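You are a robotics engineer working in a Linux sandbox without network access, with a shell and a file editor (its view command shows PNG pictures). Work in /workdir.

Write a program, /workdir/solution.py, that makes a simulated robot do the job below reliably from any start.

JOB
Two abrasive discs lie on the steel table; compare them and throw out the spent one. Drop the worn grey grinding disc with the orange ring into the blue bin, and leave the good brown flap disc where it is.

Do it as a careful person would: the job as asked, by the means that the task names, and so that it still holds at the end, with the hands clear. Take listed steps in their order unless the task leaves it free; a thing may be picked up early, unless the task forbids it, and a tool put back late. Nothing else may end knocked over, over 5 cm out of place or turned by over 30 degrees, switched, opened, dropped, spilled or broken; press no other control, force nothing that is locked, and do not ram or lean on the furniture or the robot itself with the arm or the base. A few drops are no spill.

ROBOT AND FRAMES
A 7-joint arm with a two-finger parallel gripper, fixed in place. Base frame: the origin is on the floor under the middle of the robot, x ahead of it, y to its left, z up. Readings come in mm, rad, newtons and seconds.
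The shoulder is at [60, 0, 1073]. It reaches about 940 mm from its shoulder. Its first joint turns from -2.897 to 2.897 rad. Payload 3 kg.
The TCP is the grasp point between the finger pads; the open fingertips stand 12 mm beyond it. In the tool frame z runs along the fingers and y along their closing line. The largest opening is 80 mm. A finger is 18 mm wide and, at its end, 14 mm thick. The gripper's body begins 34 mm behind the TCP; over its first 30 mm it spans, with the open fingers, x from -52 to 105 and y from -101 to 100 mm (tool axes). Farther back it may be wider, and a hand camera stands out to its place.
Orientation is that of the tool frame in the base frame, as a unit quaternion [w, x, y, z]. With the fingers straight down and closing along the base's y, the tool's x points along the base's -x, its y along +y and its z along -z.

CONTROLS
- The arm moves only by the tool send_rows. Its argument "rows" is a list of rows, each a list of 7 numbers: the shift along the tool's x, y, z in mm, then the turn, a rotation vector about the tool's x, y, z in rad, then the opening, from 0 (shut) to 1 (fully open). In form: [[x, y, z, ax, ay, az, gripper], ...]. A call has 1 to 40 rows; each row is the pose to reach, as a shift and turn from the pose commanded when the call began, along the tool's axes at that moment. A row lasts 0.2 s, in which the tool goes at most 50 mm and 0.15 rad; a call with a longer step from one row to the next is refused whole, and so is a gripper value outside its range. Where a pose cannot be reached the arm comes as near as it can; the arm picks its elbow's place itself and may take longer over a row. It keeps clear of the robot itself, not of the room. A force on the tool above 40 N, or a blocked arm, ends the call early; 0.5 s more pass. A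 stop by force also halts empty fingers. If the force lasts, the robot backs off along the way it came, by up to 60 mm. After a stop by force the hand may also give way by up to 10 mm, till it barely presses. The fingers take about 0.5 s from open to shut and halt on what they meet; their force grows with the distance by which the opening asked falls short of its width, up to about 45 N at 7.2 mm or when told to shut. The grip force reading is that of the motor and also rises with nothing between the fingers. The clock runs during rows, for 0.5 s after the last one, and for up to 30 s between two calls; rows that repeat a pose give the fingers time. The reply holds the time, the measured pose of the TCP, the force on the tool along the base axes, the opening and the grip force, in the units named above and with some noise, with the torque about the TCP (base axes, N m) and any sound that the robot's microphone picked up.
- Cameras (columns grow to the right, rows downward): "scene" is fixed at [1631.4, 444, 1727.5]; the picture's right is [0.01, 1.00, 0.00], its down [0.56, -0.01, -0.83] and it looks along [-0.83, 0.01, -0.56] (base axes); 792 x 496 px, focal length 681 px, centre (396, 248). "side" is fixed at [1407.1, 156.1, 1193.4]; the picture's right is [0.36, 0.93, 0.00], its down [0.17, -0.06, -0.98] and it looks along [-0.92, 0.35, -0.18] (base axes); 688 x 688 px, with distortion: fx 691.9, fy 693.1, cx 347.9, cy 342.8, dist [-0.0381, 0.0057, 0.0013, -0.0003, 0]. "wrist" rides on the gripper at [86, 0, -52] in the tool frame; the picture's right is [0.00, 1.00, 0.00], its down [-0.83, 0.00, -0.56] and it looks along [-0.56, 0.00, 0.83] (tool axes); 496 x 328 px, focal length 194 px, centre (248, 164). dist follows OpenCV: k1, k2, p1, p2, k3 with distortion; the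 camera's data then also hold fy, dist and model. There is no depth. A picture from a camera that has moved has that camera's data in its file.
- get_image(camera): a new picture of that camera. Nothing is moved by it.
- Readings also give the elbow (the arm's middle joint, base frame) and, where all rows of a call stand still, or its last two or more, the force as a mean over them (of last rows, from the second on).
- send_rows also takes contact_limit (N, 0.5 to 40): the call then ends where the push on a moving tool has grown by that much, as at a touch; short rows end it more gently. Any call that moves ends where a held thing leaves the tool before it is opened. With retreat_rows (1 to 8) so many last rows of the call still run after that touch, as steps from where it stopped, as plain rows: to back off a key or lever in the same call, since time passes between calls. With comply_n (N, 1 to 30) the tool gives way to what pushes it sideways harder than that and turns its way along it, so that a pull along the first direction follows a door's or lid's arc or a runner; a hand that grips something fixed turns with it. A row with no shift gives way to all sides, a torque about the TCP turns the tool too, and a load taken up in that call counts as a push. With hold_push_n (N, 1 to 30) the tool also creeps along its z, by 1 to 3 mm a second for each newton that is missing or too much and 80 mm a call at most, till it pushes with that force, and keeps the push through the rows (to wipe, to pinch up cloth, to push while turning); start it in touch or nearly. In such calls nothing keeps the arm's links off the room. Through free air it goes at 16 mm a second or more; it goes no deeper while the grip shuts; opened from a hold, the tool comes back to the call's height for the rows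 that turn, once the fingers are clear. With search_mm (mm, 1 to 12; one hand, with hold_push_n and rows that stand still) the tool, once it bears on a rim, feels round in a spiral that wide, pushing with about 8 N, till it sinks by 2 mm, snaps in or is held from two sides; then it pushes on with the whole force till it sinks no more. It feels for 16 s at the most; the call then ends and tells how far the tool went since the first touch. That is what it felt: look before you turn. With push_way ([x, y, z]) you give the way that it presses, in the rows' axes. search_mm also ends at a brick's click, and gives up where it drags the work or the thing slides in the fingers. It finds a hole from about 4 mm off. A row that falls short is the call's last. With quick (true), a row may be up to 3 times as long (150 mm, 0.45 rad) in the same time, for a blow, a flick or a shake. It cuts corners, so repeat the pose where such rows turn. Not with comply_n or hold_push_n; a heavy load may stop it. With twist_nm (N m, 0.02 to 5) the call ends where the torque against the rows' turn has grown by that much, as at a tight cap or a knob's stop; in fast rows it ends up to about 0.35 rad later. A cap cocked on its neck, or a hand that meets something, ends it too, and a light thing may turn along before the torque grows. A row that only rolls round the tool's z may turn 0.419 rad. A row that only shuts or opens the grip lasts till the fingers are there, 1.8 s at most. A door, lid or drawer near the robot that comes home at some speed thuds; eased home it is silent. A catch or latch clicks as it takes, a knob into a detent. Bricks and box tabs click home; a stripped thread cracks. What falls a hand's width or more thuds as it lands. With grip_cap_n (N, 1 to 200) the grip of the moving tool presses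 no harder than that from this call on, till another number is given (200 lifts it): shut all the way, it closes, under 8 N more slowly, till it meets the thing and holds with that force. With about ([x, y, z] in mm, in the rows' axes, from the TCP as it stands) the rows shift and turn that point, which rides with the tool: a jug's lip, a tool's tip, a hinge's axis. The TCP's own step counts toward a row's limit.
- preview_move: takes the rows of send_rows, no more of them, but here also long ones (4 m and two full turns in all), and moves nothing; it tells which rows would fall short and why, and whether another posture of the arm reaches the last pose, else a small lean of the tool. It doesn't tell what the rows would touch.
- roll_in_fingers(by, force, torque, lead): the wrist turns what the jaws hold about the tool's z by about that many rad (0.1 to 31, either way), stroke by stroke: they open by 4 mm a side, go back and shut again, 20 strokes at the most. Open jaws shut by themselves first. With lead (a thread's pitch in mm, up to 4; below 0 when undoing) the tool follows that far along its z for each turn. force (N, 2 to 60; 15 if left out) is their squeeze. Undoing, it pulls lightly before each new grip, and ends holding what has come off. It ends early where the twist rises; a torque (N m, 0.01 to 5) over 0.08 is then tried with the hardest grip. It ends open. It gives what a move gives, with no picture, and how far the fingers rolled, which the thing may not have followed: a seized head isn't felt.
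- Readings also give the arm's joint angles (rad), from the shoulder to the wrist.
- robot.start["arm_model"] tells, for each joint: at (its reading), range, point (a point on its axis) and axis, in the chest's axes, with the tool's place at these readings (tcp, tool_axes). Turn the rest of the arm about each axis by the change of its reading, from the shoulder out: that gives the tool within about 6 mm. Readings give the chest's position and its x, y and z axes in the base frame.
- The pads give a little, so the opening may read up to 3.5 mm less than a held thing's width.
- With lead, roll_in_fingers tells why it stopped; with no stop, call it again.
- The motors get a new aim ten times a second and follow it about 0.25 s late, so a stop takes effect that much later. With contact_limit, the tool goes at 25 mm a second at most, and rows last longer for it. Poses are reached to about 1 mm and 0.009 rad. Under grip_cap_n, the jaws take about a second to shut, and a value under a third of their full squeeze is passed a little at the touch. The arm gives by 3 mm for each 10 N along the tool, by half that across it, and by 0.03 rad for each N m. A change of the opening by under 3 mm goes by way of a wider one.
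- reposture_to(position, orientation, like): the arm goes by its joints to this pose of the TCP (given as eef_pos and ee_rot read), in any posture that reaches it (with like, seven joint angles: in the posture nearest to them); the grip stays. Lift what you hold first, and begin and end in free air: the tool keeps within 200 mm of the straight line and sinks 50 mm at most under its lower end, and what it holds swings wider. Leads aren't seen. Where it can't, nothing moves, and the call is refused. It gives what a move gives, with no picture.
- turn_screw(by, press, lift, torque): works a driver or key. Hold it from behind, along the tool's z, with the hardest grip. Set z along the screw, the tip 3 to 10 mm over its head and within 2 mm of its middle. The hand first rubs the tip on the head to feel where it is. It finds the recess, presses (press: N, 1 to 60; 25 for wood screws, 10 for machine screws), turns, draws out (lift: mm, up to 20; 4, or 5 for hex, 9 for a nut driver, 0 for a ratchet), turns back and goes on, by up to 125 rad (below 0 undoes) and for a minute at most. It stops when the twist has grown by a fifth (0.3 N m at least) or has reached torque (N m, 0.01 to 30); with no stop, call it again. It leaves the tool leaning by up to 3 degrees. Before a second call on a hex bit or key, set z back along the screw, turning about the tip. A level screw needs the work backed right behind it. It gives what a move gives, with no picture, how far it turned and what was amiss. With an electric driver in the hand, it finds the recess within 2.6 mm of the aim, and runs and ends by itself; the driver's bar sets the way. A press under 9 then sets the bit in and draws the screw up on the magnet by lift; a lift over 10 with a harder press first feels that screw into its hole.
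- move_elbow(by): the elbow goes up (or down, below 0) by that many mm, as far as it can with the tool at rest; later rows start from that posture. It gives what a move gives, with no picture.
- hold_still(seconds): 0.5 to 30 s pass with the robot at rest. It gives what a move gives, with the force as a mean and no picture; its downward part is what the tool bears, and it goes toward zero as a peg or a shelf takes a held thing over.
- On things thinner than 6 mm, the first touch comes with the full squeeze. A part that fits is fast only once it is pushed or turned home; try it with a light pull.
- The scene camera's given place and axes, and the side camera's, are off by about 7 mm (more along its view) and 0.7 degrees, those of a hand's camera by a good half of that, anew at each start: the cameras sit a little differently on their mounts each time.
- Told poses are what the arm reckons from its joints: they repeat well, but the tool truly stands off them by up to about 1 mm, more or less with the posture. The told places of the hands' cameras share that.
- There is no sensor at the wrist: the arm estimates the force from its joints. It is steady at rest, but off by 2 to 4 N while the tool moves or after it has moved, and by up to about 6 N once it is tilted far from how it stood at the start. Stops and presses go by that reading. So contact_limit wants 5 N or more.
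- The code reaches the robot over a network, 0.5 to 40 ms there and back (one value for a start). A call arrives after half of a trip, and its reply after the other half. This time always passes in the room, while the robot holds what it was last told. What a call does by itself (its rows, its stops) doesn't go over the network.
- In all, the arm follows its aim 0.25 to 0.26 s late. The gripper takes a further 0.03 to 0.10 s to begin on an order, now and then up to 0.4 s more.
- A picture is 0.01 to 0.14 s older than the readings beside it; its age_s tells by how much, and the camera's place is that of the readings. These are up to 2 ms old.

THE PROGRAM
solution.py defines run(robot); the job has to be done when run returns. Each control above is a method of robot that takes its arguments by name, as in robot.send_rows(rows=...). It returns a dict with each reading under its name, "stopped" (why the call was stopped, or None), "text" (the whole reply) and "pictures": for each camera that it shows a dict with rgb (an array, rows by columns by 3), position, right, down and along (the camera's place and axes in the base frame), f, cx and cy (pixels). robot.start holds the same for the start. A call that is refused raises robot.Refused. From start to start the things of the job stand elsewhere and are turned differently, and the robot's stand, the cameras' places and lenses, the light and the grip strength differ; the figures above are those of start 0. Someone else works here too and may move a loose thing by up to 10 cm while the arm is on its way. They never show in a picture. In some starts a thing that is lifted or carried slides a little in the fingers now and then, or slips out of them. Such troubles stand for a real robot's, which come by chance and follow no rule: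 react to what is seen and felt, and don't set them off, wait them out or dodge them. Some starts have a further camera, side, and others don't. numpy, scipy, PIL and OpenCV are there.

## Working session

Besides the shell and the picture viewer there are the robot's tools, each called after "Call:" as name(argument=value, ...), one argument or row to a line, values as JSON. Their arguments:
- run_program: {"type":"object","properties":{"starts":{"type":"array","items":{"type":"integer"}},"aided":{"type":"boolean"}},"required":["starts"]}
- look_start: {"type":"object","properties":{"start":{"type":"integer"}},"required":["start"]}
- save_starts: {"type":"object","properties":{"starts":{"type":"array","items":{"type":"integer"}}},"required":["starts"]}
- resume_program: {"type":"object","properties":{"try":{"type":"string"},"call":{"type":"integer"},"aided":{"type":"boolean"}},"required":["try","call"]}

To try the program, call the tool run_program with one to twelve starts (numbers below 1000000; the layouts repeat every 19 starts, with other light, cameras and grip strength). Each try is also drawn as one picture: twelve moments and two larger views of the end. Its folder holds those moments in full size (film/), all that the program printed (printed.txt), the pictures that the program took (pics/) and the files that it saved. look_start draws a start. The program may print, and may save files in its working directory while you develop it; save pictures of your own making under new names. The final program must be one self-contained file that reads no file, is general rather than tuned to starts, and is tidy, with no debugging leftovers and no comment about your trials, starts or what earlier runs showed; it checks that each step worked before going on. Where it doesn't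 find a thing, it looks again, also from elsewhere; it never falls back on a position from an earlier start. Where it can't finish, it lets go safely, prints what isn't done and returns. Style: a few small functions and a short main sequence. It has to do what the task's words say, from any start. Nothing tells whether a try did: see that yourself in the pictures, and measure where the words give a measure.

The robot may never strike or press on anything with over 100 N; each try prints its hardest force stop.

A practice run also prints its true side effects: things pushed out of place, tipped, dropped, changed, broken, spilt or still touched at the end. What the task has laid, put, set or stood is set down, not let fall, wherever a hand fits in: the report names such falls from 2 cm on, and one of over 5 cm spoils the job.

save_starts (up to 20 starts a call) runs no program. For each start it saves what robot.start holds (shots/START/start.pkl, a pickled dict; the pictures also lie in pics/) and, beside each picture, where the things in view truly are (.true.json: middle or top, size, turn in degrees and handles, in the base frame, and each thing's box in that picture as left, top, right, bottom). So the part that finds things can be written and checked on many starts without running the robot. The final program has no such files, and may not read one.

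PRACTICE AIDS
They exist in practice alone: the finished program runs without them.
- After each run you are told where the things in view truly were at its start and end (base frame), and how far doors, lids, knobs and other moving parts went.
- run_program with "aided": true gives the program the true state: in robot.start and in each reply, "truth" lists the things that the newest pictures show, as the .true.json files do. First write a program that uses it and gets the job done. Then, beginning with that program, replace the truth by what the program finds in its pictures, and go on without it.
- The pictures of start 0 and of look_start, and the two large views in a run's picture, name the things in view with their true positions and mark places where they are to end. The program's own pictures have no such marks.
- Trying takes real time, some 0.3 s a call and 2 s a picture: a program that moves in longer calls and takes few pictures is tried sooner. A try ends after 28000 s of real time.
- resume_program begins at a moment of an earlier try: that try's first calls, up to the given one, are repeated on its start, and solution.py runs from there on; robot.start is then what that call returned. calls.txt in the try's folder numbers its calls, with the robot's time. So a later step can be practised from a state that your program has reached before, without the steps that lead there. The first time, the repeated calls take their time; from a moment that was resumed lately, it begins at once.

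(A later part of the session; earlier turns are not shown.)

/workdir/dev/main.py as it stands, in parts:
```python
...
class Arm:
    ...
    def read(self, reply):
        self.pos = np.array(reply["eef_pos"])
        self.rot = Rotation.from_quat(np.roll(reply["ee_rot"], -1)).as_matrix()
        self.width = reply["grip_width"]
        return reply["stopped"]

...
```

Call:
run_program(
  starts=[10,14,16,0,1,11,13,15,17,4],
  aided=true,
)

```text
start 10: the program ran to its end; ended at 77 s after 41 calls; force stops 0; side effects: none; picture: runs/009_start10/film.png
truly, at the start (base frame, mm): worn grinding disc middle [379.0, 645.0, 805.0], turned -31.0 degrees; offcut bin middle [728.0, 376.0, 862.0], turned 47.0 degrees; four-and-a-half-inch coarse flap disc middle [648.0, 660.0, 803.0], turned 37.0 degrees
truly, at the end (base frame, mm): worn grinding disc middle [742.0, 366.0, 827.0], turned -113.0 degrees; offcut bin middle [728.0, 376.0, 862.0], turned 47.0 degrees; four-and-a-half-inch coarse flap disc middle [648.0, 660.0, 803.0], turned 37.0 degrees; plywood offcut middle [739.0, 394.0, 813.0], turned 21.0 degrees; plywood offcut middle [678.0, 410.0, 813.0], turned 59.0 degrees; drill spindle middle [912.0, 489.0, 862.0], turned to -0.0 degrees (shut 0.0, open 360.0); drill tool head middle [1075.0, 312.0, 890.0], turned -133.0 degrees
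truly, parts that move: drill spindle turns from 0 (shut) to 360 (open) degrees: -0 at the start, -0 to -0 on the way, -0 at the end; drill head speed dial turns from -45 (shut) to 45 (open) degrees: -45 at the start, -45 to -45 on the way, -45 at the end; drill head rocker switch turns from -12 (shut) to 12 (open) degrees: -12 at the start, -12 to -12 on the way, -12 at the end
The worn disc is in the bin.

start 14: the program ran to its end; ended at 125 s after 63 calls; force stops 0; side effects: offcut tipped; picture: runs/009_start14/film.png
truly, at the start (base frame, mm): worn grinding disc middle [322.0, 717.0, 805.0], turned -18.0 degrees; offcut bin middle [581.0, 489.0, 862.0], turned 147.0 degrees; four-and-a-half-inch coarse flap disc middle [578.0, 734.0, 803.0], turned 51.0 degrees; plywood offcut middle [557.0, 434.0, 813.0], turned 159.0 degrees; plywood offcut middle [565.0, 500.0, 813.0], turned 122.0 degrees
truly, at the end (base frame, mm): worn grinding disc middle [599.0, 532.0, 828.0], turned 116.0 degrees; offcut bin middle [581.0, 489.0, 862.0], turned 147.0 degrees; four-and-a-half-inch coarse flap disc middle [578.0, 734.0, 803.0], turned 51.0 degrees; plywood offcut middle [564.0, 500.0, 813.0], turned 122.0 degrees; plywood offcut middle [617.0, 513.0, 815.0], turned 151.0 degrees; plywood offcut middle [557.0, 434.0, 813.0], turned 159.0 degrees; drill spindle middle [876.0, 525.0, 862.0], turned to -0.0 degrees (shut 0.0, open 360.0)
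truly, parts that move: drill spindle turns from 0 (shut) to 360 (open) degrees: -0 at the start, -0 to -0 on the way, -0 at the end
Looking again: the disc slipped out of the fingers.
The worn disc is in the bin.

start 16: the program ran to its end; ended at 139 s after 70 calls; force stops 0; side effects: none; picture: runs/009_start16/film.png
truly, at the start (base frame, mm): worn grinding disc middle [607.0, 576.0, 805.0], turned -29.0 degrees; offcut bin middle [715.0, 448.0, 862.0], turned -44.0 degrees; four-and-a-half-inch coarse flap disc middle [573.0, 771.0, 803.0], turned -135.0 degrees
truly, at the end (base frame, mm): worn grinding disc middle [726.0, 467.0, 819.0], turned -9.0 degrees; offcut bin middle [716.0, 446.0, 862.0], turned -44.0 degrees; four-and-a-half-inch coarse flap disc middle [573.0, 771.0, 803.0], turned -135.0 degrees; plywood offcut middle [656.0, 417.0, 813.0], turned -43.0 degrees; plywood offcut middle [707.0, 393.0, 813.0], turned -49.0 degrees; plywood offcut middle [773.0, 526.0, 813.0], turned -32.0 degrees; drill spindle middle [876.0, 596.0, 862.0], turned to -0.0 degrees (shut 0.0, open 360.0); drill tool head middle [1040.0, 418.0, 890.0], turned -133.0 degrees; drill head speed dial middle [1100.0, 351.0, 936.0], turned to -45.0 degrees (shut -45.0, open 45.0)
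truly, parts that move: drill spindle turns from 0 (shut) to 360 (open) degrees: -0 at the start, -0 to -0 on the way, -0 at the end; drill head speed dial turns from -45 (shut) to 45 (open) degrees: -45 at the start, -45 to -45 on the way, -45 at the end; drill head rocker switch turns from -12 (shut) to 12 (open) degrees: -12 at the start, -12 to -12 on the way, -12 at the end
Looking again: the disc slipped out of the fingers.
Looking again: the disc slipped out of the fingers.
The worn disc is in the bin.

start 0: the program ran to its end; ended at 72 s after 37 calls; force stops 0; side effects: none; picture: runs/009_start0/film.png
truly, at the start (base frame, mm): worn grinding disc middle [354.0, 733.0, 805.0], turned 15.0 degrees; offcut bin middle [788.0, 335.0, 862.0], turned -107.0 degrees; four-and-a-half-inch coarse flap disc middle [716.0, 680.0, 803.0], turned -91.0 degrees
truly, at the end (base frame, mm): worn grinding disc middle [801.0, 326.0, 827.0], turned -35.0 degrees; offcut bin middle [788.0, 335.0, 862.0], turned -107.0 degrees; four-and-a-half-inch coarse flap disc middle [716.0, 680.0, 803.0], turned -91.0 degrees; plywood offcut middle [782.0, 316.0, 813.0], turned -132.0 degrees; plywood offcut middle [739.0, 366.0, 813.0], turned -87.0 degrees; plywood offcut middle [865.0, 321.0, 813.0], turned -95.0 degrees; drill spindle middle [912.0, 560.0, 862.0], turned to -0.0 degrees (shut 0.0, open 360.0); drill head speed dial middle [1135.0, 316.0, 936.0], turned to -45.0 degrees (shut -45.0, open 45.0); drill tool head middle [1075.0, 382.0, 890.0], turned -133.0 degrees; drill head rocker switch middle [1170.0, 348.0, 930.0], turned to -12.0 degrees (shut -12.0, open 12.0)
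truly, parts that move: drill spindle turns from 0 (shut) to 360 (open) degrees: -0 at the start, -0 to -0 on the way, -0 at the end; drill head speed dial turns from -45 (shut) to 45 (open) degrees: -45 at the start, -45 to -45 on the way, -45 at the end; drill head rocker switch turns from -12 (shut) to 12 (open) degrees: -12 at the start, -12 to -12 on the way, -12 at the end; pack one catch turns from 0 (shut) to 9 (open) degrees: -0 at the start, -0 to -0 on the way, -0 at the end
The worn disc is in the bin.

start 1: the program ran to its end; ended at 88 s after 39 calls; force stops 0; side effects: none; picture: runs/009_start1/film.png
truly, at the start (base frame, mm): worn grinding disc middle [352.0, 774.0, 805.0], turned 137.0 degrees; offcut bin middle [678.0, 329.0, 862.0], turned 101.0 degrees; four-and-a-half-inch coarse flap disc middle [534.0, 746.0, 803.0], turned -51.0 degrees
truly, at the end (base frame, mm): worn grinding disc middle [703.0, 341.0, 827.0], turned 114.0 degrees; offcut bin middle [678.0, 329.0, 862.0], turned 101.0 degrees; four-and-a-half-inch coarse flap disc middle [534.0, 746.0, 803.0], turned -51.0 degrees; plywood offcut middle [660.0, 334.0, 813.0], turned 66.0 degrees; plywood offcut middle [621.0, 308.0, 813.0], turned 113.0 degrees; drill spindle middle [841.0, 560.0, 862.0], turned to -0.0 degrees (shut 0.0, open 360.0); drill head speed dial middle [1065.0, 316.0, 936.0], turned to -45.0 degrees (shut -45.0, open 45.0); drill tool head middle [1005.0, 382.0, 890.0], turned -133.0 degrees; drill head rocker switch middle [1100.0, 348.0, 930.0], turned to -12.0 degrees (shut -12.0, open 12.0)
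truly, parts that move: drill spindle turns from 0 (shut) to 360 (open) degrees: -0 at the start, -0 to -0 on the way, -0 at the end; drill head speed dial turns from -45 (shut) to 45 (open) degrees: -45 at the start, -45 to -45 on the way, -45 at the end; drill head rocker switch turns from -12 (shut) to 12 (open) degrees: -12 at the start, -12 to -12 on the way, -12 at the end; pack one catch turns from 0 (shut) to 9 (open) degrees: -0 at the start, -0 to -0 on the way, -0 at the end
The worn disc is in the bin.

start 11: the program ran to its end; ended at 70 s after 37 calls; force stops 0; side effects: none; picture: runs/009_start11/film.png
truly, at the start (base frame, mm): worn grinding disc middle [476.0, 582.0, 805.0], turned -20.0 degrees; offcut bin middle [736.0, 463.0, 862.0], turned 87.0 degrees; four-and-a-half-inch coarse flap disc middle [676.0, 733.0, 803.0], turned -118.0 degrees
truly, at the end (base frame, mm): worn grinding disc middle [751.0, 461.0, 827.0], turned -56.0 degrees; offcut bin middle [736.0, 463.0, 862.0], turned 87.0 degrees; four-and-a-half-inch coarse flap disc middle [676.0, 733.0, 803.0], turned -118.0 degrees; plywood offcut middle [676.0, 457.0, 813.0], turned 99.0 degrees; plywood offcut middle [736.0, 482.0, 813.0], turned 61.0 degrees; plywood offcut middle [799.0, 441.0, 813.0], turned 141.0 degrees; drill spindle middle [947.0, 525.0, 862.0], turned to -0.0 degrees (shut 0.0, open 360.0)
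truly, parts that move: drill spindle turns from 0 (shut) to 360 (open) degrees: -0 at the start, -0 to -0 on the way, -0 at the end; drill head speed dial turns from -45 (shut) to 45 (open) degrees: -45 at the start, -45 to -45 on the way, -45 at the end
The worn disc is in the bin.

start 13: the program ran to its end; ended at 76 s after 39 calls; force stops 0; side effects: none; picture: runs/009_start13/film.png
truly, at the start (base frame, mm): worn grinding disc middle [352.0, 724.0, 805.0], turned 95.0 degrees; offcut bin middle [707.0, 376.0, 862.0], turned -137.0 degrees; four-and-a-half-inch coarse flap disc middle [579.0, 746.0, 803.0], turned -163.0 degrees
truly, at the end (base frame, mm): worn grinding disc middle [708.0, 375.0, 827.0], turned -2.0 degrees; offcut bin middle [707.0, 376.0, 862.0], turned -137.0 degrees; four-and-a-half-inch coarse flap disc middle [579.0, 746.0, 803.0], turned -163.0 degrees; plywood offcut middle [690.0, 364.0, 813.0], turned -162.0 degrees; plywood offcut middle [679.0, 428.0, 813.0], turned -117.0 degrees; plywood offcut middle [761.0, 334.0, 813.0], turned -125.0 degrees; drill spindle middle [841.0, 560.0, 862.0], turned to -0.0 degrees (shut 0.0, open 360.0); drill tool head middle [1005.0, 383.0, 890.0], turned -133.0 degrees; drill head speed dial middle [1065.0, 316.0, 936.0], turned to -45.0 degrees (shut -45.0, open 45.0)
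truly, parts that move: drill spindle turns from 0 (shut) to 360 (open) degrees: -0 at the start, -0 to -0 on the way, -0 at the end; drill head speed dial turns from -45 (shut) to 45 (open) degrees: -45 at the start, -45 to -45 on the way, -45 at the end; drill head rocker switch turns from -12 (shut) to 12 (open) degrees: -12 at the start, -12 to -12 on the way, -12 at the end; pack one catch turns from 0 (shut) to 9 (open) degrees: -0 at the start, -0 to -0 on the way, -0 at the end
The worn disc is in the bin.

start 15: the program ran to its end; ended at 74 s after 38 calls; force stops 0; side effects: none; picture: runs/009_start15/film.png
truly, at the start (base frame, mm): worn grinding disc middle [436.0, 586.0, 805.0], turned 117.0 degrees; offcut bin middle [682.0, 529.0, 862.0], turned 141.0 degrees; four-and-a-half-inch coarse flap disc middle [584.0, 718.0, 803.0], turned -177.0 degrees
truly, at the end (base frame, mm): worn grinding disc middle [714.0, 562.0, 826.0], turned -18.0 degrees; offcut bin middle [681.0, 529.0, 862.0], turned 141.0 degrees; four-and-a-half-inch coarse flap disc middle [584.0, 718.0, 803.0], turned -177.0 degrees; plywood offcut middle [652.0, 476.0, 813.0], turned 153.0 degrees; plywood offcut middle [667.0, 539.0, 813.0], turned 116.0 degrees; plywood offcut middle [732.0, 540.0, 813.0], turned 170.0 degrees; drill spindle middle [876.0, 525.0, 862.0], turned to -0.0 degrees (shut 0.0, open 360.0); nineteen-millimetre spanner middle [778.0, 848.0, 805.0], turned -123.0 degrees
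truly, parts that move: drill spindle turns from 0 (shut) to 360 (open) degrees: -0 at the start, -0 to -0 on the way, -0 at the end
The worn disc is in the bin.

start 17: the program ran to its end; ended at 73 s after 37 calls; force stops 0; side effects: none; picture: runs/009_start17/film.png
truly, at the start (base frame, mm): worn grinding disc middle [467.0, 636.0, 805.0], turned 155.0 degrees; offcut bin middle [655.0, 410.0, 862.0], turned 73.0 degrees; four-and-a-half-inch coarse flap disc middle [675.0, 677.0, 803.0], turned 139.0 degrees
truly, at the end (base frame, mm): worn grinding disc middle [665.0, 414.0, 827.0], turned 83.0 degrees; offcut bin middle [655.0, 410.0, 862.0], turned 73.0 degrees; four-and-a-half-inch coarse flap disc middle [675.0, 677.0, 803.0], turned 139.0 degrees; plywood offcut middle [662.0, 432.0, 813.0], turned 48.0 degrees; plywood offcut middle [592.0, 418.0, 813.0], turned 86.0 degrees; plywood offcut middle [706.0, 380.0, 813.0], turned 94.0 degrees; drill spindle middle [841.0, 560.0, 862.0], turned to -0.0 degrees (shut 0.0, open 360.0); drill tool head middle [1005.0, 382.0, 890.0], turned -133.0 degrees; drill head speed dial middle [1065.0, 316.0, 936.0], turned to -45.0 degrees (shut -45.0, open 45.0)
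truly, parts that move: drill spindle turns from 0 (shut) to 360 (open) degrees: -0 at the start, -0 to -0 on the way, -0 at the end; drill head speed dial turns from -45 (shut) to 45 (open) degrees: -45 at the start, -45 to -45 on the way, -45 at the end; drill head rocker switch turns from -12 (shut) to 12 (open) degrees: -12 at the start, -12 to -12 on the way, -12 at the end
The worn disc is in the bin.

start 4: the program ran to its end; ended at 95 s after 46 calls; force stops 0; side effects: none; picture: runs/009_start4/film.png
truly, at the start (base frame, mm): worn grinding disc middle [370.0, 825.0, 805.0], turned 134.0 degrees; offcut bin middle [491.0, 600.0, 862.0], turned -124.0 degrees; four-and-a-half-inch coarse flap disc middle [643.0, 700.0, 803.0], turned -135.0 degrees
truly, at the end (base frame, mm): worn grinding disc middle [500.0, 592.0, 827.0], turned 57.0 degrees; offcut bin middle [491.0, 600.0, 862.0], turned -124.0 degrees; four-and-a-half-inch coarse flap disc middle [643.0, 700.0, 803.0], turned -135.0 degrees; plywood offcut middle [479.0, 583.0, 813.0], turned -149.0 degrees; plywood offcut middle [548.0, 575.0, 813.0], turned -112.0 degrees; plywood offcut middle [449.0, 646.0, 813.0], turned -104.0 degrees; sanding block middle [587.0, 870.0, 815.0], turned -65.0 degrees
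truly, parts that move: drill spindle turns from 0 (shut) to 360 (open) degrees: -0 at the start, -0 to -0 on the way, -0 at the end
The worn disc is in the bin.
```

```bash
cd /workdir; cat > dev/rel.py <<'E'
import sys,glob,re,ast,numpy as np
np.set_printoptions(precision=0,suppress=True,linewidth=200)
INIT=[(-10,60,12),(20,0,-25),(-15,-55,20)]
for d in sorted(sum([glob.glob('/workdir/runs/'+p) for p in sys.argv[1:]],[])):
    L=open(d+'/log.txt').read().split('\n')
    i=[k for k,l in enumerate(L) if 'set_grip<release' in l]
    if not i: print(d,'no release');continue
    i=i[-1]
    get=lambda l:ast.literal_eval(l[l.index('['):])
    pre=[get(l) for l in L[:i] if ' get_image ' in l];post=[get(l) for l in L[i:] if ' get_image ' in l]
    B=[t for t in post[0] if t[0]=='offc'][0];a=np.radians(B[2]);R=np.array([[np.cos(a),np.sin(a)],[-np.sin(a),np.cos(a)]])
    f=lambda c:R@(np.array(c)-B[1])[:2]
    low=[l for l in L[:i] if 'lowest_height' in l][-1].split()[-1]
    p=ast.literal_eval(re.search(r' p (\[.*?\])',L[i]).group(1))
    stop='STOP' in L[i-1] or 'STOP' in L[i-2]
    w=[t for t in pre[-1] if t[0]=='worn'];e=[t for t in post[0] if t[0]=='worn']
    o=[]
    for t in post[0]:
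        if t[0]=='plyw':
            c=f(t[1]);k=min(INIT,key=lambda k:np.hypot(*(c-k[:2])))
            o.append(f"{'AMB'[INIT.index(k)]}{c-k[:2]}{(t[2]-B[2]-k[2]+90)%180-90:.0f}/{t[3]}")
    print(d.split('/')[-1].ljust(16),'low %.0f z %.0f'%(float(low),p[2]),'touch' if stop else '     ','held',f(w[0][1]) if w else None,w and w[0][3],'end',e and f(e[0][1]),e and (e[0][1][2],e[0][3]),' '.join(sorted(o)))
E
python3 dev/rel.py '009_*' '00[78]_*'; grep -v "best_\|find_" runs/009_start14/log.txt | cut -c1-260 | tail -42
```

```text
007_start1       low 935 z 935       held [ -0. -60.] 69 end [-5. 11.] (821.0, 12) A[-11.  37.]-21/0 B[ 39. -30.]0/0 M[ 16. -17.]-35/0
007_start11      low 948 z 948       held [ -1. -58.] 69 end [ 4. 37.] (825.0, 16) A[-20.  25.]25/0 A[-32. -33.]-43/0 A[-4. -1.]-52/0
007_start12      low 935 z 936       held [  2. -56.] 70 end [1. 8.] (827.0, 0) A[-11.  38.]0/0 B[-12.  41.]-19/0 M[ 3. 10.]-10/0
007_start15      low 949 z 949       held [  1. -56.] 116 end [ 5. 24.] (824.0, 165) A[-24. -42.]-29/0 A[-29.  19.]64/0 B[-5. 13.]-11/0
/workdir/runs/007_start16 no release
007_start2       low 944 z 943       held [ -1. -56.] 69 end [2. 3.] (827.0, 0) A[-3. 24.]5/0 B[-9. 23.]-17/0 M[-3. 15.]-7/0
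007_start4       low 935 z 936       held [ 2. 61.] 69 end [ 0. 24.] (827.0, 0) A[  3. -32.]-10/0 B[0. 0.]0/0 M[  3. -14.]3/0
007_start6       low 935 z 935       held [  1. -57.] 111 end [-6. -3.] (827.0, 180) A[-1.  9.]-5/0 B[-7. 11.]-1/0 M[-2. 12.]-6/0
/workdir/runs/008_start10 no release
008_start13      low 935 z 935       held [ 2. 57.] 69 end [-7. 26.] (822.0, 13) B[-12. -10.]2/0 M[ 11. -31.]-24/0
/workdir/runs/008_start14 no release
008_start17      low 935 z 935       held [  1. -54.] 69 end [6. 1.] (827.0, 0) A[-4. 15.]3/0 M[-4. 31.]-17/0 M[-46.  -7.]21/0
008_start18      low 935 z 935       held [ 1. 61.] 70 end [-3.  9.] (827.0, 0) A[ -3. -27.]-25/0 B[-1. -7.]-1/0 M[ -0. -10.]4/0
008_start3       low 935 z 935       held [ -0. -62.] 111 end [-7. 15.] (827.0, 180) A[-6. 28.]15/0 B[-6. 40.]17/0 M[-2. 23.]-17/0
008_start35      low 935 z 935       held [ 1. 59.] 111 end [ 4. 19.] (827.0, 180) A[ -1. -18.]-16/0 B[-0. -4.]-1/0 M[-0. -6.]0/0
008_start5       low 935 z 935       held [ -2. -59.] 69 end [  3. -23.] (827.0, 0) A[0. 0.]0/0 B[-9. 23.]-12/0 M[-1.  0.]-1/0
008_start54      low 935 z 935       held [-0. 57.] 111 end [-8. 30.] (823.0, 166) A[48.  2.]-10/90 B[-1. -1.]0/0 M[ 6. -3.]3/0
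008_start7       low 935 z 935       held [ 0. 58.] 70 end [ 7. 17.] (827.0, 0) A[ -3. -24.]-23/0 B[ 0. -1.]0/0 M[ 5. -6.]0/0
008_start8       low 935 z 935       held [-0. 59.] 111 end [-7. -5.] (827.0, 180) B[  4. -22.]26/0 B[-27.  14.]-68/0 M[  1. -22.]-1/0
008_start9       low 935 z 934       held [  3. -58.] 69 end [  8. -13.] (827.0, 0) A[1. 0.]0/0 B[-7.  8.]24/0 M[-16.  24.]10/0
009_start0       low 931 z 931       held [-1. 46.] 75 end [ 5. 15.] (827.0, 0) A[ 1. 18.]0/0 B[-0. -1.]0/0 M[-0. -0.]0/0
009_start1       low 923 z 927 touch held [ -2. -46.] 75 end [  7. -27.] (827.0, 1) A[ 0. -0.]0/0 M[-12.  17.]-10/0
009_start10      low 923 z 927 touch held [  0. -49.] 75 end [  2. -17.] (827.0, 0) A[ 1. -0.]0/0 B[-5. 16.]-2/0 M[1. 4.]-1/0
009_start11      low 942 z 943       held [ -2. -45.] 72 end [ -1. -15.] (827.0, 0) A[ 1. -0.]0/0 B[-4. -9.]34/0 M[-1.  1.]-1/0
009_start13      low 923 z 929 touch held [ 1. 44.] 75 end [-0.  1.] (827.0, 0) A[-1.  8.]0/0 B[ 0. -2.]0/0 M[ 1. -3.]0/0
009_start14      low 923 z 926       held [  4. -48.] 105 end [  8. -46.] (828.0, 162) A[ 0. -1.]0/0 B[-2. 15.]-16/91 M[0. 0.]0/0
009_start15      low 940 z 940       held [  0. -43.] 112 end [ -5. -46.] (826.0, 164) A[-1. -1.]0/0 B[-18.  14.]9/0 M[-3.  1.]0/0
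009_start16      low 932 z 932       held [-1. 39.] 72 end [-7. 22.] (819.0, 10) A[-5. 37.]0/0 B[-8. -8.]-19/0 M[ 10. -44.]20/0
009_start17      low 923 z 927 touch held [  0. -42.] 75 end [ 7. -8.] (827.0, 0) A[-1.  3.]1/0 B[ 1. -3.]1/0 M[ 3. -0.]0/0
009_start4       low 923 z 928 touch held [ 3. 49.] 75 end [ 2. 12.] (827.0, 0) A[-1.  1.]0/0 B[ 0. -6.]0/0 M[ 1. -0.]0/0
22 send_rows g<follow<feel<take_rim t 40.7 p [221.9, 619.9, 805.2] F [-0.1, 0.6, 0.3] w 44.0 q [1.76, 0.81, -0.24, 2.07, -2.3, 1.26, 1.48] 
23 send_rows g<set_grip<take_rim<pinch t 42.0 p [221.8, 619.9, 804.9] F [-0.2, 0.4, 0.1] w 9.3 q [1.76, 0.81, -0.24, 2.07, -2.3, 1.26, 1.48] 
24 send_rows g<follow<move<swing_upright t 43.3 p [221.9, 620.0, 826.6] F [0.9, 0.8, -2.6] w 9.3 q [1.76, 0.74, -0.24, 2.11, -2.31, 1.24, 1.46] 
25 send_rows g<follow<move<swing_upright t 47.4 p [277.2, 673.6, 1041.8] F [0.5, -0.6, -1.2] w 0.0 q [1.06, 0.47, 0.27, 1.54, -0.21, 1.05, -0.97] STOP stopped in row 18: the held thing left the tool; the commanded pose is
26 send_rows g<set_grip<withdraw<throw_out t 49.0 p [276.7, 673.8, 1042.4] F [0.5, -0.1, -0.1] w 80.0 q [1.06, 0.47, 0.27, 1.54, -0.21, 1.05, -0.97] 
27 send_rows g<follow<withdraw<throw_out t 50.7 p [272.3, 669.7, 1091.6] F [-1.4, 0.2, -1.4] w 80.0 q [1.05, 0.42, 0.28, 1.48, -0.2, 1.15, -0.98] 
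28 send_rows g<follow<move<hover t 57.2 p [529.6, 514.9, 1073.8] F [0.2, 0.3, -1.3] w 80.0 q [0.97, 0.48, -0.18, 1.4, 0.09, 1.27, 1.03] 
29 send_rows g<follow<move<hover t 58.8 p [564.4, 494.0, 1071.5] F [-0.2, 0.6, -1.5] w 80.0 q [0.95, 0.52, -0.23, 1.35, 0.12, 1.28, 1.3] 
30 get_image {'camera': 'wrist'} g<picture<view_bin<throw_out [('worn', [253.0, 643.0, 805.0], -11.0, 0), ('offc', [581.0, 489.0, 862.0], 147.0, 0), ('four', [578.0, 734.0, 803.0], 51.0, 0), ('plyw', [565.0, 500.0, 813.0], 122.0, 0), ('plyw', [557.0, 434.0, 81
       disc_in_bin 0.0s False
37 reposture_to g<reposture<look_at<overview t 70.5 p [197.3, 460.1, 1129.9] F [0.2, 1.0, -0.2] w 80.0 q [1.28, -0.24, 0.0, 2.19, 0.0, 1.2, 0.0] 
38 get_image {'camera': 'wrist'} g<picture<look_at<overview [('worn', [253.0, 643.0, 805.0], -11.0, 0), ('offc', [581.0, 489.0, 862.0], 147.0, 0), ('four', [578.0, 734.0, 803.0], 51.0, 0)]
39 send_rows g<follow<move<hover t 73.8 p [253.1, 645.5, 999.5] F [0.6, 0.0, -0.6] w 80.0 q [1.26, 0.45, 0.02, 1.64, -0.01, 1.06, 0.5] 
40 get_image {'camera': 'wrist'} g<picture<slide_to_edge<pick_up [('worn', [253.0, 643.0, 805.0], -11.0, 0), ('offc', [581.0, 489.0, 862.0], 147.0, 0), ('four', [578.0, 734.0, 803.0], 51.0, 0), ('plyw', [565.0, 500.0, 813.0], 122.0, 0), ('plyw', [557.0, 434.0,
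       plan_route 0.0s [[251.1 644.2 807. ] [251.1 644.2 807. ] [253.9 647.1 807. ]]
41 send_rows g<follow<move<hover t 78.7 p [252.8, 645.2, 999.5] F [0.4, 1.0, -0.6] w 80.0 q [1.05, 0.46, 0.27, 1.64, -0.14, 1.07, -0.99] 
42 get_image {'camera': 'wrist'} g<picture<check_camera<g [('worn', [253.0, 643.0, 805.0], -11.0, 0), ('offc', [581.0, 489.0, 862.0], 147.0, 0), ('four', [578.0, 734.0, 803.0], 51.0, 0), ('plyw', [565.0, 500.0, 813.0], 122.0, 0), ('plyw', [557.0, 434.0, 813.0]
       check_camera 0.0s (([251.4, 644.4, 807. ]), Edge(inward=([0.7, 0.7, 0. ]), along=([-0.7,  0.7,  0. ]), point=([236.6, 629.5, 800. ]), extent=([-229.2,  229.2])))
43 send_rows g<follow<move<pinch t 80.5 p [169.9, 562.5, 1000.2] F [0.3, 0.8, -2.0] w 80.0 q [1.05, 0.16, 0.34, 2.07, -0.07, 0.93, -0.93] 
44 reposture_to g<reposture<pinch<pick_up t 84.3 p [170.0, 563.0, 914.7] F [0.5, 0.5, -0.4] w 80.0 q [1.77, 0.39, -0.15, 2.41, -2.25, 1.3, 1.34] 
45 get_image {'camera': 'wrist'} g<picture<pinch<pick_up [('worn', [253.0, 643.0, 805.0], -11.0, 0), ('offc', [581.0, 489.0, 862.0], 147.0, 0), ('four', [578.0, 734.0, 803.0], 51.0, 0), ('plyw', [565.0, 500.0, 813.0], 122.0, 0), ('plyw', [557.0, 434.0, 813.0],
46 send_rows g<follow<move<pinch t 86.1 p [188.2, 580.9, 804.9] F [0.8, 1.0, -2.2] w 44.0 q [1.74, 0.74, -0.14, 2.21, -2.27, 1.37, 1.49] 
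47 send_rows g<follow<feel<take_rim t 89.2 p [219.6, 612.5, 804.9] F [0.4, 1.2, -0.8] w 44.0 q [1.69, 0.78, -0.16, 2.1, -2.33, 1.3, 1.46] 
48 send_rows g<set_grip<take_rim<pinch t 90.5 p [219.6, 612.5, 805.0] F [0.6, 1.2, -0.6] w 9.4 q [1.69, 0.78, -0.16, 2.1, -2.33, 1.3, 1.46] 
49 send_rows g<follow<move<swing_upright t 91.9 p [219.3, 612.4, 826.3] F [1.2, 0.2, -3.2] w 9.4 q [1.69, 0.72, -0.17, 2.14, -2.33, 1.29, 1.44] 
50 send_rows g<follow<move<swing_upright t 96.4 p [276.2, 669.7, 1061.9] F [-0.1, 0.5, -1.7] w 9.4 q [1.0, 0.53, 0.34, 1.38, -0.18, 1.26, -1.0] 
51 send_rows g<follow<move<hover t 99.9 p [579.8, 491.7, 1071.3] F [0.2, -0.2, -2.4] w 9.4 q [0.62, 0.56, 0.19, 1.28, -0.11, 1.31, -1.54] 
52 send_rows g<follow<move<hover t 106.4 p [565.4, 502.0, 1071.4] F [-1.1, -0.3, -3.5] w 9.4 q [0.92, 0.54, -0.18, 1.31, 0.1, 1.3, 0.96] 
53 send_rows g<follow<move<hover t 108.0 p [563.3, 502.5, 1071.2] F [-0.2, 1.1, -2.7] w 9.4 q [0.95, 0.55, -0.23, 1.31, 0.12, 1.31, 1.31] 
54 get_image {'camera': 'wrist'} g<picture<view_bin<drop_into_bin [('worn', [562.0, 503.0, 1026.0], 147.0, 90), ('offc', [581.0, 489.0, 862.0], 147.0, 0), ('four', [578.0, 734.0, 803.0], 51.0, 0), ('plyw', [565.0, 500.0, 813.0], 122.0, 0), ('plyw', [624.0, 527
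       drop_pose 0.0s (([ 598.6,  520.1, 1061.5]), ([[-0.8,  0.5,  0.1],       [ 0.5,  0.8,  0.2],       [ 0. ,  0.3, -1. ]]))
55 send_rows g<follow<move<drop_into_bin t 109.6 p [598.8, 520.5, 1061.8] F [0.6, -0.1, -3.5] w 9.4 q [0.92, 0.51, -0.21, 1.45, 0.2, 0.94, 1.24] 
56 get_image {'camera': 'wrist'} g<picture<drop_into_bin<throw_out [('worn', [604.0, 531.0, 1018.0], 137.0, 105), ('offc', [581.0, 489.0, 862.0], 147.0, 0), ('four', [578.0, 734.0, 803.0], 51.0, 0), ('plyw', [624.0, 527.0, 813.0], 167.0, 0), ('plyw', [565.0, 5
       lowest_height 0.0s 922.502662274382
57 send_rows g<follow<feel<drop_into_bin t 116.3 p [598.3, 520.5, 942.3] F [-0.3, 0.4, -2.5] w 9.4 q [0.9, 0.64, -0.17, 1.57, 0.24, 0.7, 1.2] 
58 send_rows g<follow<feel<drop_into_bin t 118.0 p [598.9, 520.7, 925.9] F [-0.3, 0.8, 2.1] w 9.4 q [0.89, 0.66, -0.16, 1.57, 0.25, 0.66, 1.19] 
59 send_rows g<set_grip<release<drop_into_bin t 120.0 p [599.0, 520.5, 926.1] F [-0.3, 0.9, -1.3] w 79.5 q [0.89, 0.66, -0.15, 1.58, 0.25, 0.66, 1.19] 
60 send_rows g<follow<move<release t 122.3 p [598.7, 520.1, 967.3] F [1.5, 1.1, -1.0] w 79.5 q [0.9, 0.6, -0.17, 1.56, 0.23, 0.73, 1.2] 
61 send_rows g<follow<move<release t 123.8 p [599.0, 520.4, 1061.8] F [0.2, 1.5, -2.0] w 79.5 q [0.9, 0.51, -0.18, 1.46, 0.19, 0.93, 1.24] 
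62 send_rows g<follow<move<hover t 125.4 p [563.3, 502.9, 1071.4] F [1.2, 0.1, -1.6] w 79.5 q [0.93, 0.54, -0.2, 1.31, 0.11, 1.3, 1.31] 
63 get_image {'camera': 'wrist'} g<picture<view_bin<throw_out [('worn', [599.0, 532.0, 828.0], 116.0, 162), ('offc', [581.0, 489.0, 862.0], 147.0, 0), ('four', [578.0, 734.0, 803.0], 51.0, 0), ('plyw', [564.0, 500.0, 813.0], 122.0, 0), ('plyw', [617.0, 513.0, 
       disc_in_bin 0.0s True
```

```bash
cd /workdir; cat dev/kin.py | head -60; grep -v "best_\|find_" runs/009_start16/log.txt | cut -c1-230 | sed -n '28,80p'
```

```text
import numpy as np
from scipy.spatial.transform import Rotation as Rot
class Arm:
    def __init__(s,st):
        m=st['arm_model']; s.at=np.array(m['at']); s.rng=np.array(m['range']); s.p=np.array(m['point'])+st['chest position']
        s.a=np.array(m['axis']); s.a/=np.linalg.norm(s.a,axis=1)[:,None]
        s.tcp=np.array(m['tcp'])+st['chest position']; s.R=Rot.from_matrix(np.array(m['tool_axes']).T).as_matrix()
    def fk(s,q):
        R=np.eye(3);t=np.zeros(3);P=[];A=[]
        Rs=Rot.from_rotvec(s.a*(q-s.at)[:,None]).as_matrix()
        for p,a,Ri in zip(s.p,s.a,Rs):
            P.append(R@p+t);A.append(R@a)
            t=t+R@(p-Ri@p);R=R@Ri
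        return R@s.tcp+t,R@s.R,np.array(P),np.array(A)
    def ik(s,pos,R,q,m=0.05,it=60):
        q=np.array(q,float)
        for i in range(it):
            p,Rc,P,A=s.fk(q)
            e=np.r_[(pos-p)/300,Rot.from_matrix(R@Rc.T).as_rotvec()]
            if np.linalg.norm(e)<1e-3: return q
            J=np.vstack([np.cross(A,p-P).T/300,A.T])
            d=J.T@np.linalg.solve(J@J.T+1e-3*np.eye(6),e)
            d*=min(1,0.4/abs(d).max())
            q=np.clip(q+d,s.rng[:,0]+m,s.rng[:,1]-m)
        return None
24 send_rows g<set_grip<take_rim<pinch t 52.4 p [372.6, 541.4, 805.0] F [2.9, -0.4, 0.1] w 9.5 q [1.37, 0.74, -0.19, 2.21, -2.69, 1.34, 1.6] 
25 send_rows g<follow<move<swing_upright t 53.7 p [372.2, 541.3, 826.6] F [4.0, 0.5, -2.3] w 9.5 q [1.37, 0.68, -0.2, 2.24, -2.7, 1.32, 1.58] 
26 send_rows g<follow<move<swing_upright t 58.9 p [429.4, 598.0, 1061.9] F [1.5, -0.5, -3.7] w 9.1 q [0.59, 0.57, 0.58, 1.38, -0.31, 1.29, -1.18] 
27 send_rows g<follow<move<hover t 61.7 p [656.7, 457.0, 1071.4] F [3.3, -0.5, -0.5] w 0.0 q [0.36, 0.71, 0.48, 1.11, -0.32, 1.34, -1.56] STOP stopped in row 12: the held thing left the tool; the commanded pose is
      TEXT ['heard: thud']
28 send_rows g<set_grip<withdraw<throw_out t 63.2 p [654.3, 459.7, 1071.4] F [0.8, 0.8, -0.6] w 80.2 q [0.36, 0.71, 0.48, 1.11, -0.32, 1.34, -1.56] 
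29 send_rows g<follow<withdraw<throw_out t 64.9 p [651.5, 458.2, 1121.4] F [1.7, -0.6, -0.7] w 80.2 q [0.39, 0.71, 0.48, 0.98, -0.32, 1.46, -1.57] 
30 send_rows g<follow<move<hover t 71.5 p [680.9, 450.1, 1080.4] F [1.6, -0.9, -0.2] w 80.2 q [0.58, 0.72, 0.09, 1.0, -0.06, 1.34, 0.92] 
31 send_rows g<follow<move<hover t 73.4 p [686.2, 447.7, 1070.6] F [2.3, -1.1, -0.9] w 80.2 q [0.61, 0.74, 0.01, 0.99, -0.01, 1.33, 1.41] 
32 get_image {'camera': 'wrist'} g<picture<view_bin<throw_out [('worn', [576.0, 504.0, 861.0], -45.0, 90), ('offc', [715.0, 447.0, 862.0], -44.0, 0), ('four', [573.0, 771.0, 803.0], -135.0, 0), ('plyw', [666.0, 419.0, 813.0], -24.
       disc_in_bin 0.0s False
39 send_rows g<follow<move<hover t 85.6 p [577.0, 499.0, 1062.1] F [2.2, -0.8, 0.4] w 44.1 q [0.81, 0.56, -0.06, 1.29, 0.03, 1.28, 1.45] 
40 send_rows g<follow<move<pick_standing t 87.2 p [576.4, 498.6, 956.3] F [1.5, -0.7, -0.1] w 44.1 q [0.81, 0.64, -0.05, 1.44, 0.04, 1.06, 1.45] 
41 send_rows g<follow<feel<take_rim t 90.5 p [577.2, 498.6, 906.5] F [2.6, -1.2, -0.5] w 44.1 q [0.81, 0.7, -0.05, 1.47, 0.05, 0.97, 1.44] 
42 send_rows g<set_grip<take_rim<pick_standing t 91.8 p [577.1, 498.4, 906.7] F [2.2, -0.9, -0.2] w 9.5 q [0.81, 0.7, -0.05, 1.47, 0.05, 0.97, 1.44] 
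43 send_rows g<follow<move<pick_standing t 93.8 p [577.0, 498.5, 1015.8] F [0.2, -0.7, -0.8] w 0.0 q [0.81, 0.58, -0.05, 1.38, 0.03, 1.18, 1.45] STOP stopped in row 7: the held thing left the tool; the commanded pose is 
44 send_rows g<set_grip<withdraw<throw_out t 95.3 p [577.4, 498.7, 1013.5] F [1.5, -0.6, -1.0] w 79.4 q [0.81, 0.58, -0.05, 1.38, 0.03, 1.17, 1.45] 
45 send_rows g<follow<withdraw<throw_out t 97.0 p [577.2, 498.5, 1063.7] F [2.0, -0.4, -0.7] w 79.4 q [0.81, 0.56, -0.05, 1.29, 0.03, 1.29, 1.46] 
46 send_rows g<follow<move<hover t 99.0 p [685.2, 449.5, 1071.8] F [2.1, -0.5, -2.3] w 79.4 q [0.67, 0.74, -0.08, 0.99, 0.06, 1.33, 1.36] 
47 get_image {'camera': 'wrist'} g<picture<view_bin<throw_out [('worn', [577.0, 500.0, 861.0], -41.0, 90), ('offc', [715.0, 447.0, 862.0], -44.0, 0), ('four', [573.0, 771.0, 803.0], -135.0, 0), ('plyw', [666.0, 418.0, 813.0], -24.
       disc_in_bin 0.0s False
54 send_rows g<follow<move<hover t 111.5 p [574.3, 496.8, 1061.2] F [1.6, -1.8, -1.0] w 43.7 q [0.83, 0.55, -0.08, 1.31, 0.04, 1.28, 1.44] 
55 send_rows g<follow<move<pick_standing t 113.0 p [575.0, 496.6, 956.9] F [2.4, -0.3, -1.3] w 43.7 q [0.82, 0.63, -0.07, 1.46, 0.05, 1.06, 1.44] 
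56 send_rows g<follow<feel<take_rim t 116.3 p [574.5, 496.3, 906.7] F [2.9, -0.7, 1.0] w 43.7 q [0.82, 0.69, -0.07, 1.49, 0.05, 0.96, 1.44] 
57 send_rows g<set_grip<take_rim<pick_standing t 117.7 p [574.6, 496.5, 906.6] F [3.3, -0.3, 0.8] w 9.1 q [0.82, 0.69, -0.07, 1.49, 0.05, 0.96, 1.44] 
58 send_rows g<follow<move<pick_standing t 120.0 p [574.5, 496.2, 1061.2] F [0.9, -0.3, -2.4] w 9.1 q [0.82, 0.55, -0.07, 1.31, 0.04, 1.28, 1.44] 
59 send_rows g<follow<move<hover t 122.1 p [696.1, 433.2, 1072.1] F [2.5, -0.5, -2.9] w 9.1 q [0.65, 0.73, -0.1, 1.0, 0.06, 1.32, 1.27] 
60 send_rows g<follow<move<hover t 123.2 p [685.4, 450.3, 1071.8] F [2.8, -1.3, -1.2] w 9.1 q [0.68, 0.74, -0.1, 0.98, 0.07, 1.34, 1.35] 
61 get_image {'camera': 'wrist'} g<picture<view_bin<drop_into_bin [('worn', [688.0, 453.0, 1027.0], -41.0, 85), ('offc', [716.0, 446.0, 862.0], -44.0, 0), ('four', [573.0, 771.0, 803.0], -135.0, 0), ('plyw', [667.0, 417.0, 813.0],
       drop_pose 0.0s (([ 731. ,  467.3, 1061.5]), ([[-0.7,  0.7,  0.3],       [ 0.7,  0.7,  0.2],       [-0.1,  0.3, -1. ]]))
62 send_rows g<follow<move<drop_into_bin t 124.7 p [730.9, 466.7, 1061.9] F [1.7, -1.9, -2.0] w 9.1 q [0.67, 0.76, -0.1, 1.06, 0.08, 1.01, 1.35] 
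63 get_image {'camera': 'wrist'} g<picture<drop_into_bin<throw_out [('worn', [742.0, 475.0, 1019.0], -36.0, 72), ('offc', [716.0, 446.0, 862.0], -44.0, 0), ('four', [573.0, 771.0, 803.0], -135.0, 0), ('plyw', [730.0, 433.0, 813.0]
       lowest_height 0.0s 932.1175154455868
64 send_rows g<follow<feel<drop_into_bin t 131.3 p [730.3, 467.3, 943.6] F [3.2, 0.9, -1.0] w 9.5 q [0.7, 0.85, -0.13, 1.21, 0.13, 0.77, 1.32] 
65 send_rows g<follow<feel<drop_into_bin t 132.7 p [731.1, 467.4, 931.8] F [3.0, 0.4, -0.7] w 9.5 q [0.7, 0.87, -0.13, 1.21, 0.13, 0.75, 1.32] 
66 send_rows g<set_grip<release<drop_into_bin t 134.2 p [731.2, 467.5, 931.8] F [2.7, -0.3, 0.4] w 80.2 q [0.7, 0.87, -0.13, 1.21, 0.13, 0.75, 1.32] 
67 send_rows g<follow<move<release t 136.5 p [730.9, 467.4, 976.8] F [2.0, -0.4, -1.0] w 80.2 q [0.7, 0.82, -0.14, 1.18, 0.12, 0.83, 1.32] 
68 send_rows g<follow<move<release t 138.1 p [731.5, 467.3, 1061.5] F [3.1, -0.8, -0.9] w 80.2 q [0.69, 0.76, -0.14, 1.06, 0.11, 1.01, 1.33] 
69 send_rows g<follow<move<hover t 139.4 p [685.1, 449.3, 1072.2] F [2.8, -0.6, 0.2] w 80.2 q [0.7, 0.74, -0.13, 0.99, 0.1, 1.34, 1.35] 
70 get_image {'camera': 'wrist'} g<picture<view_bin<throw_out [('worn', [726.0, 467.0, 819.0], -9.0, 10), ('offc', [716.0, 446.0, 862.0], -44.0, 0), ('four', [573.0, 771.0, 803.0], -135.0, 0), ('plyw', [656.0, 417.0, 813.0], -43.0
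       disc_in_bin 0.0s True
```

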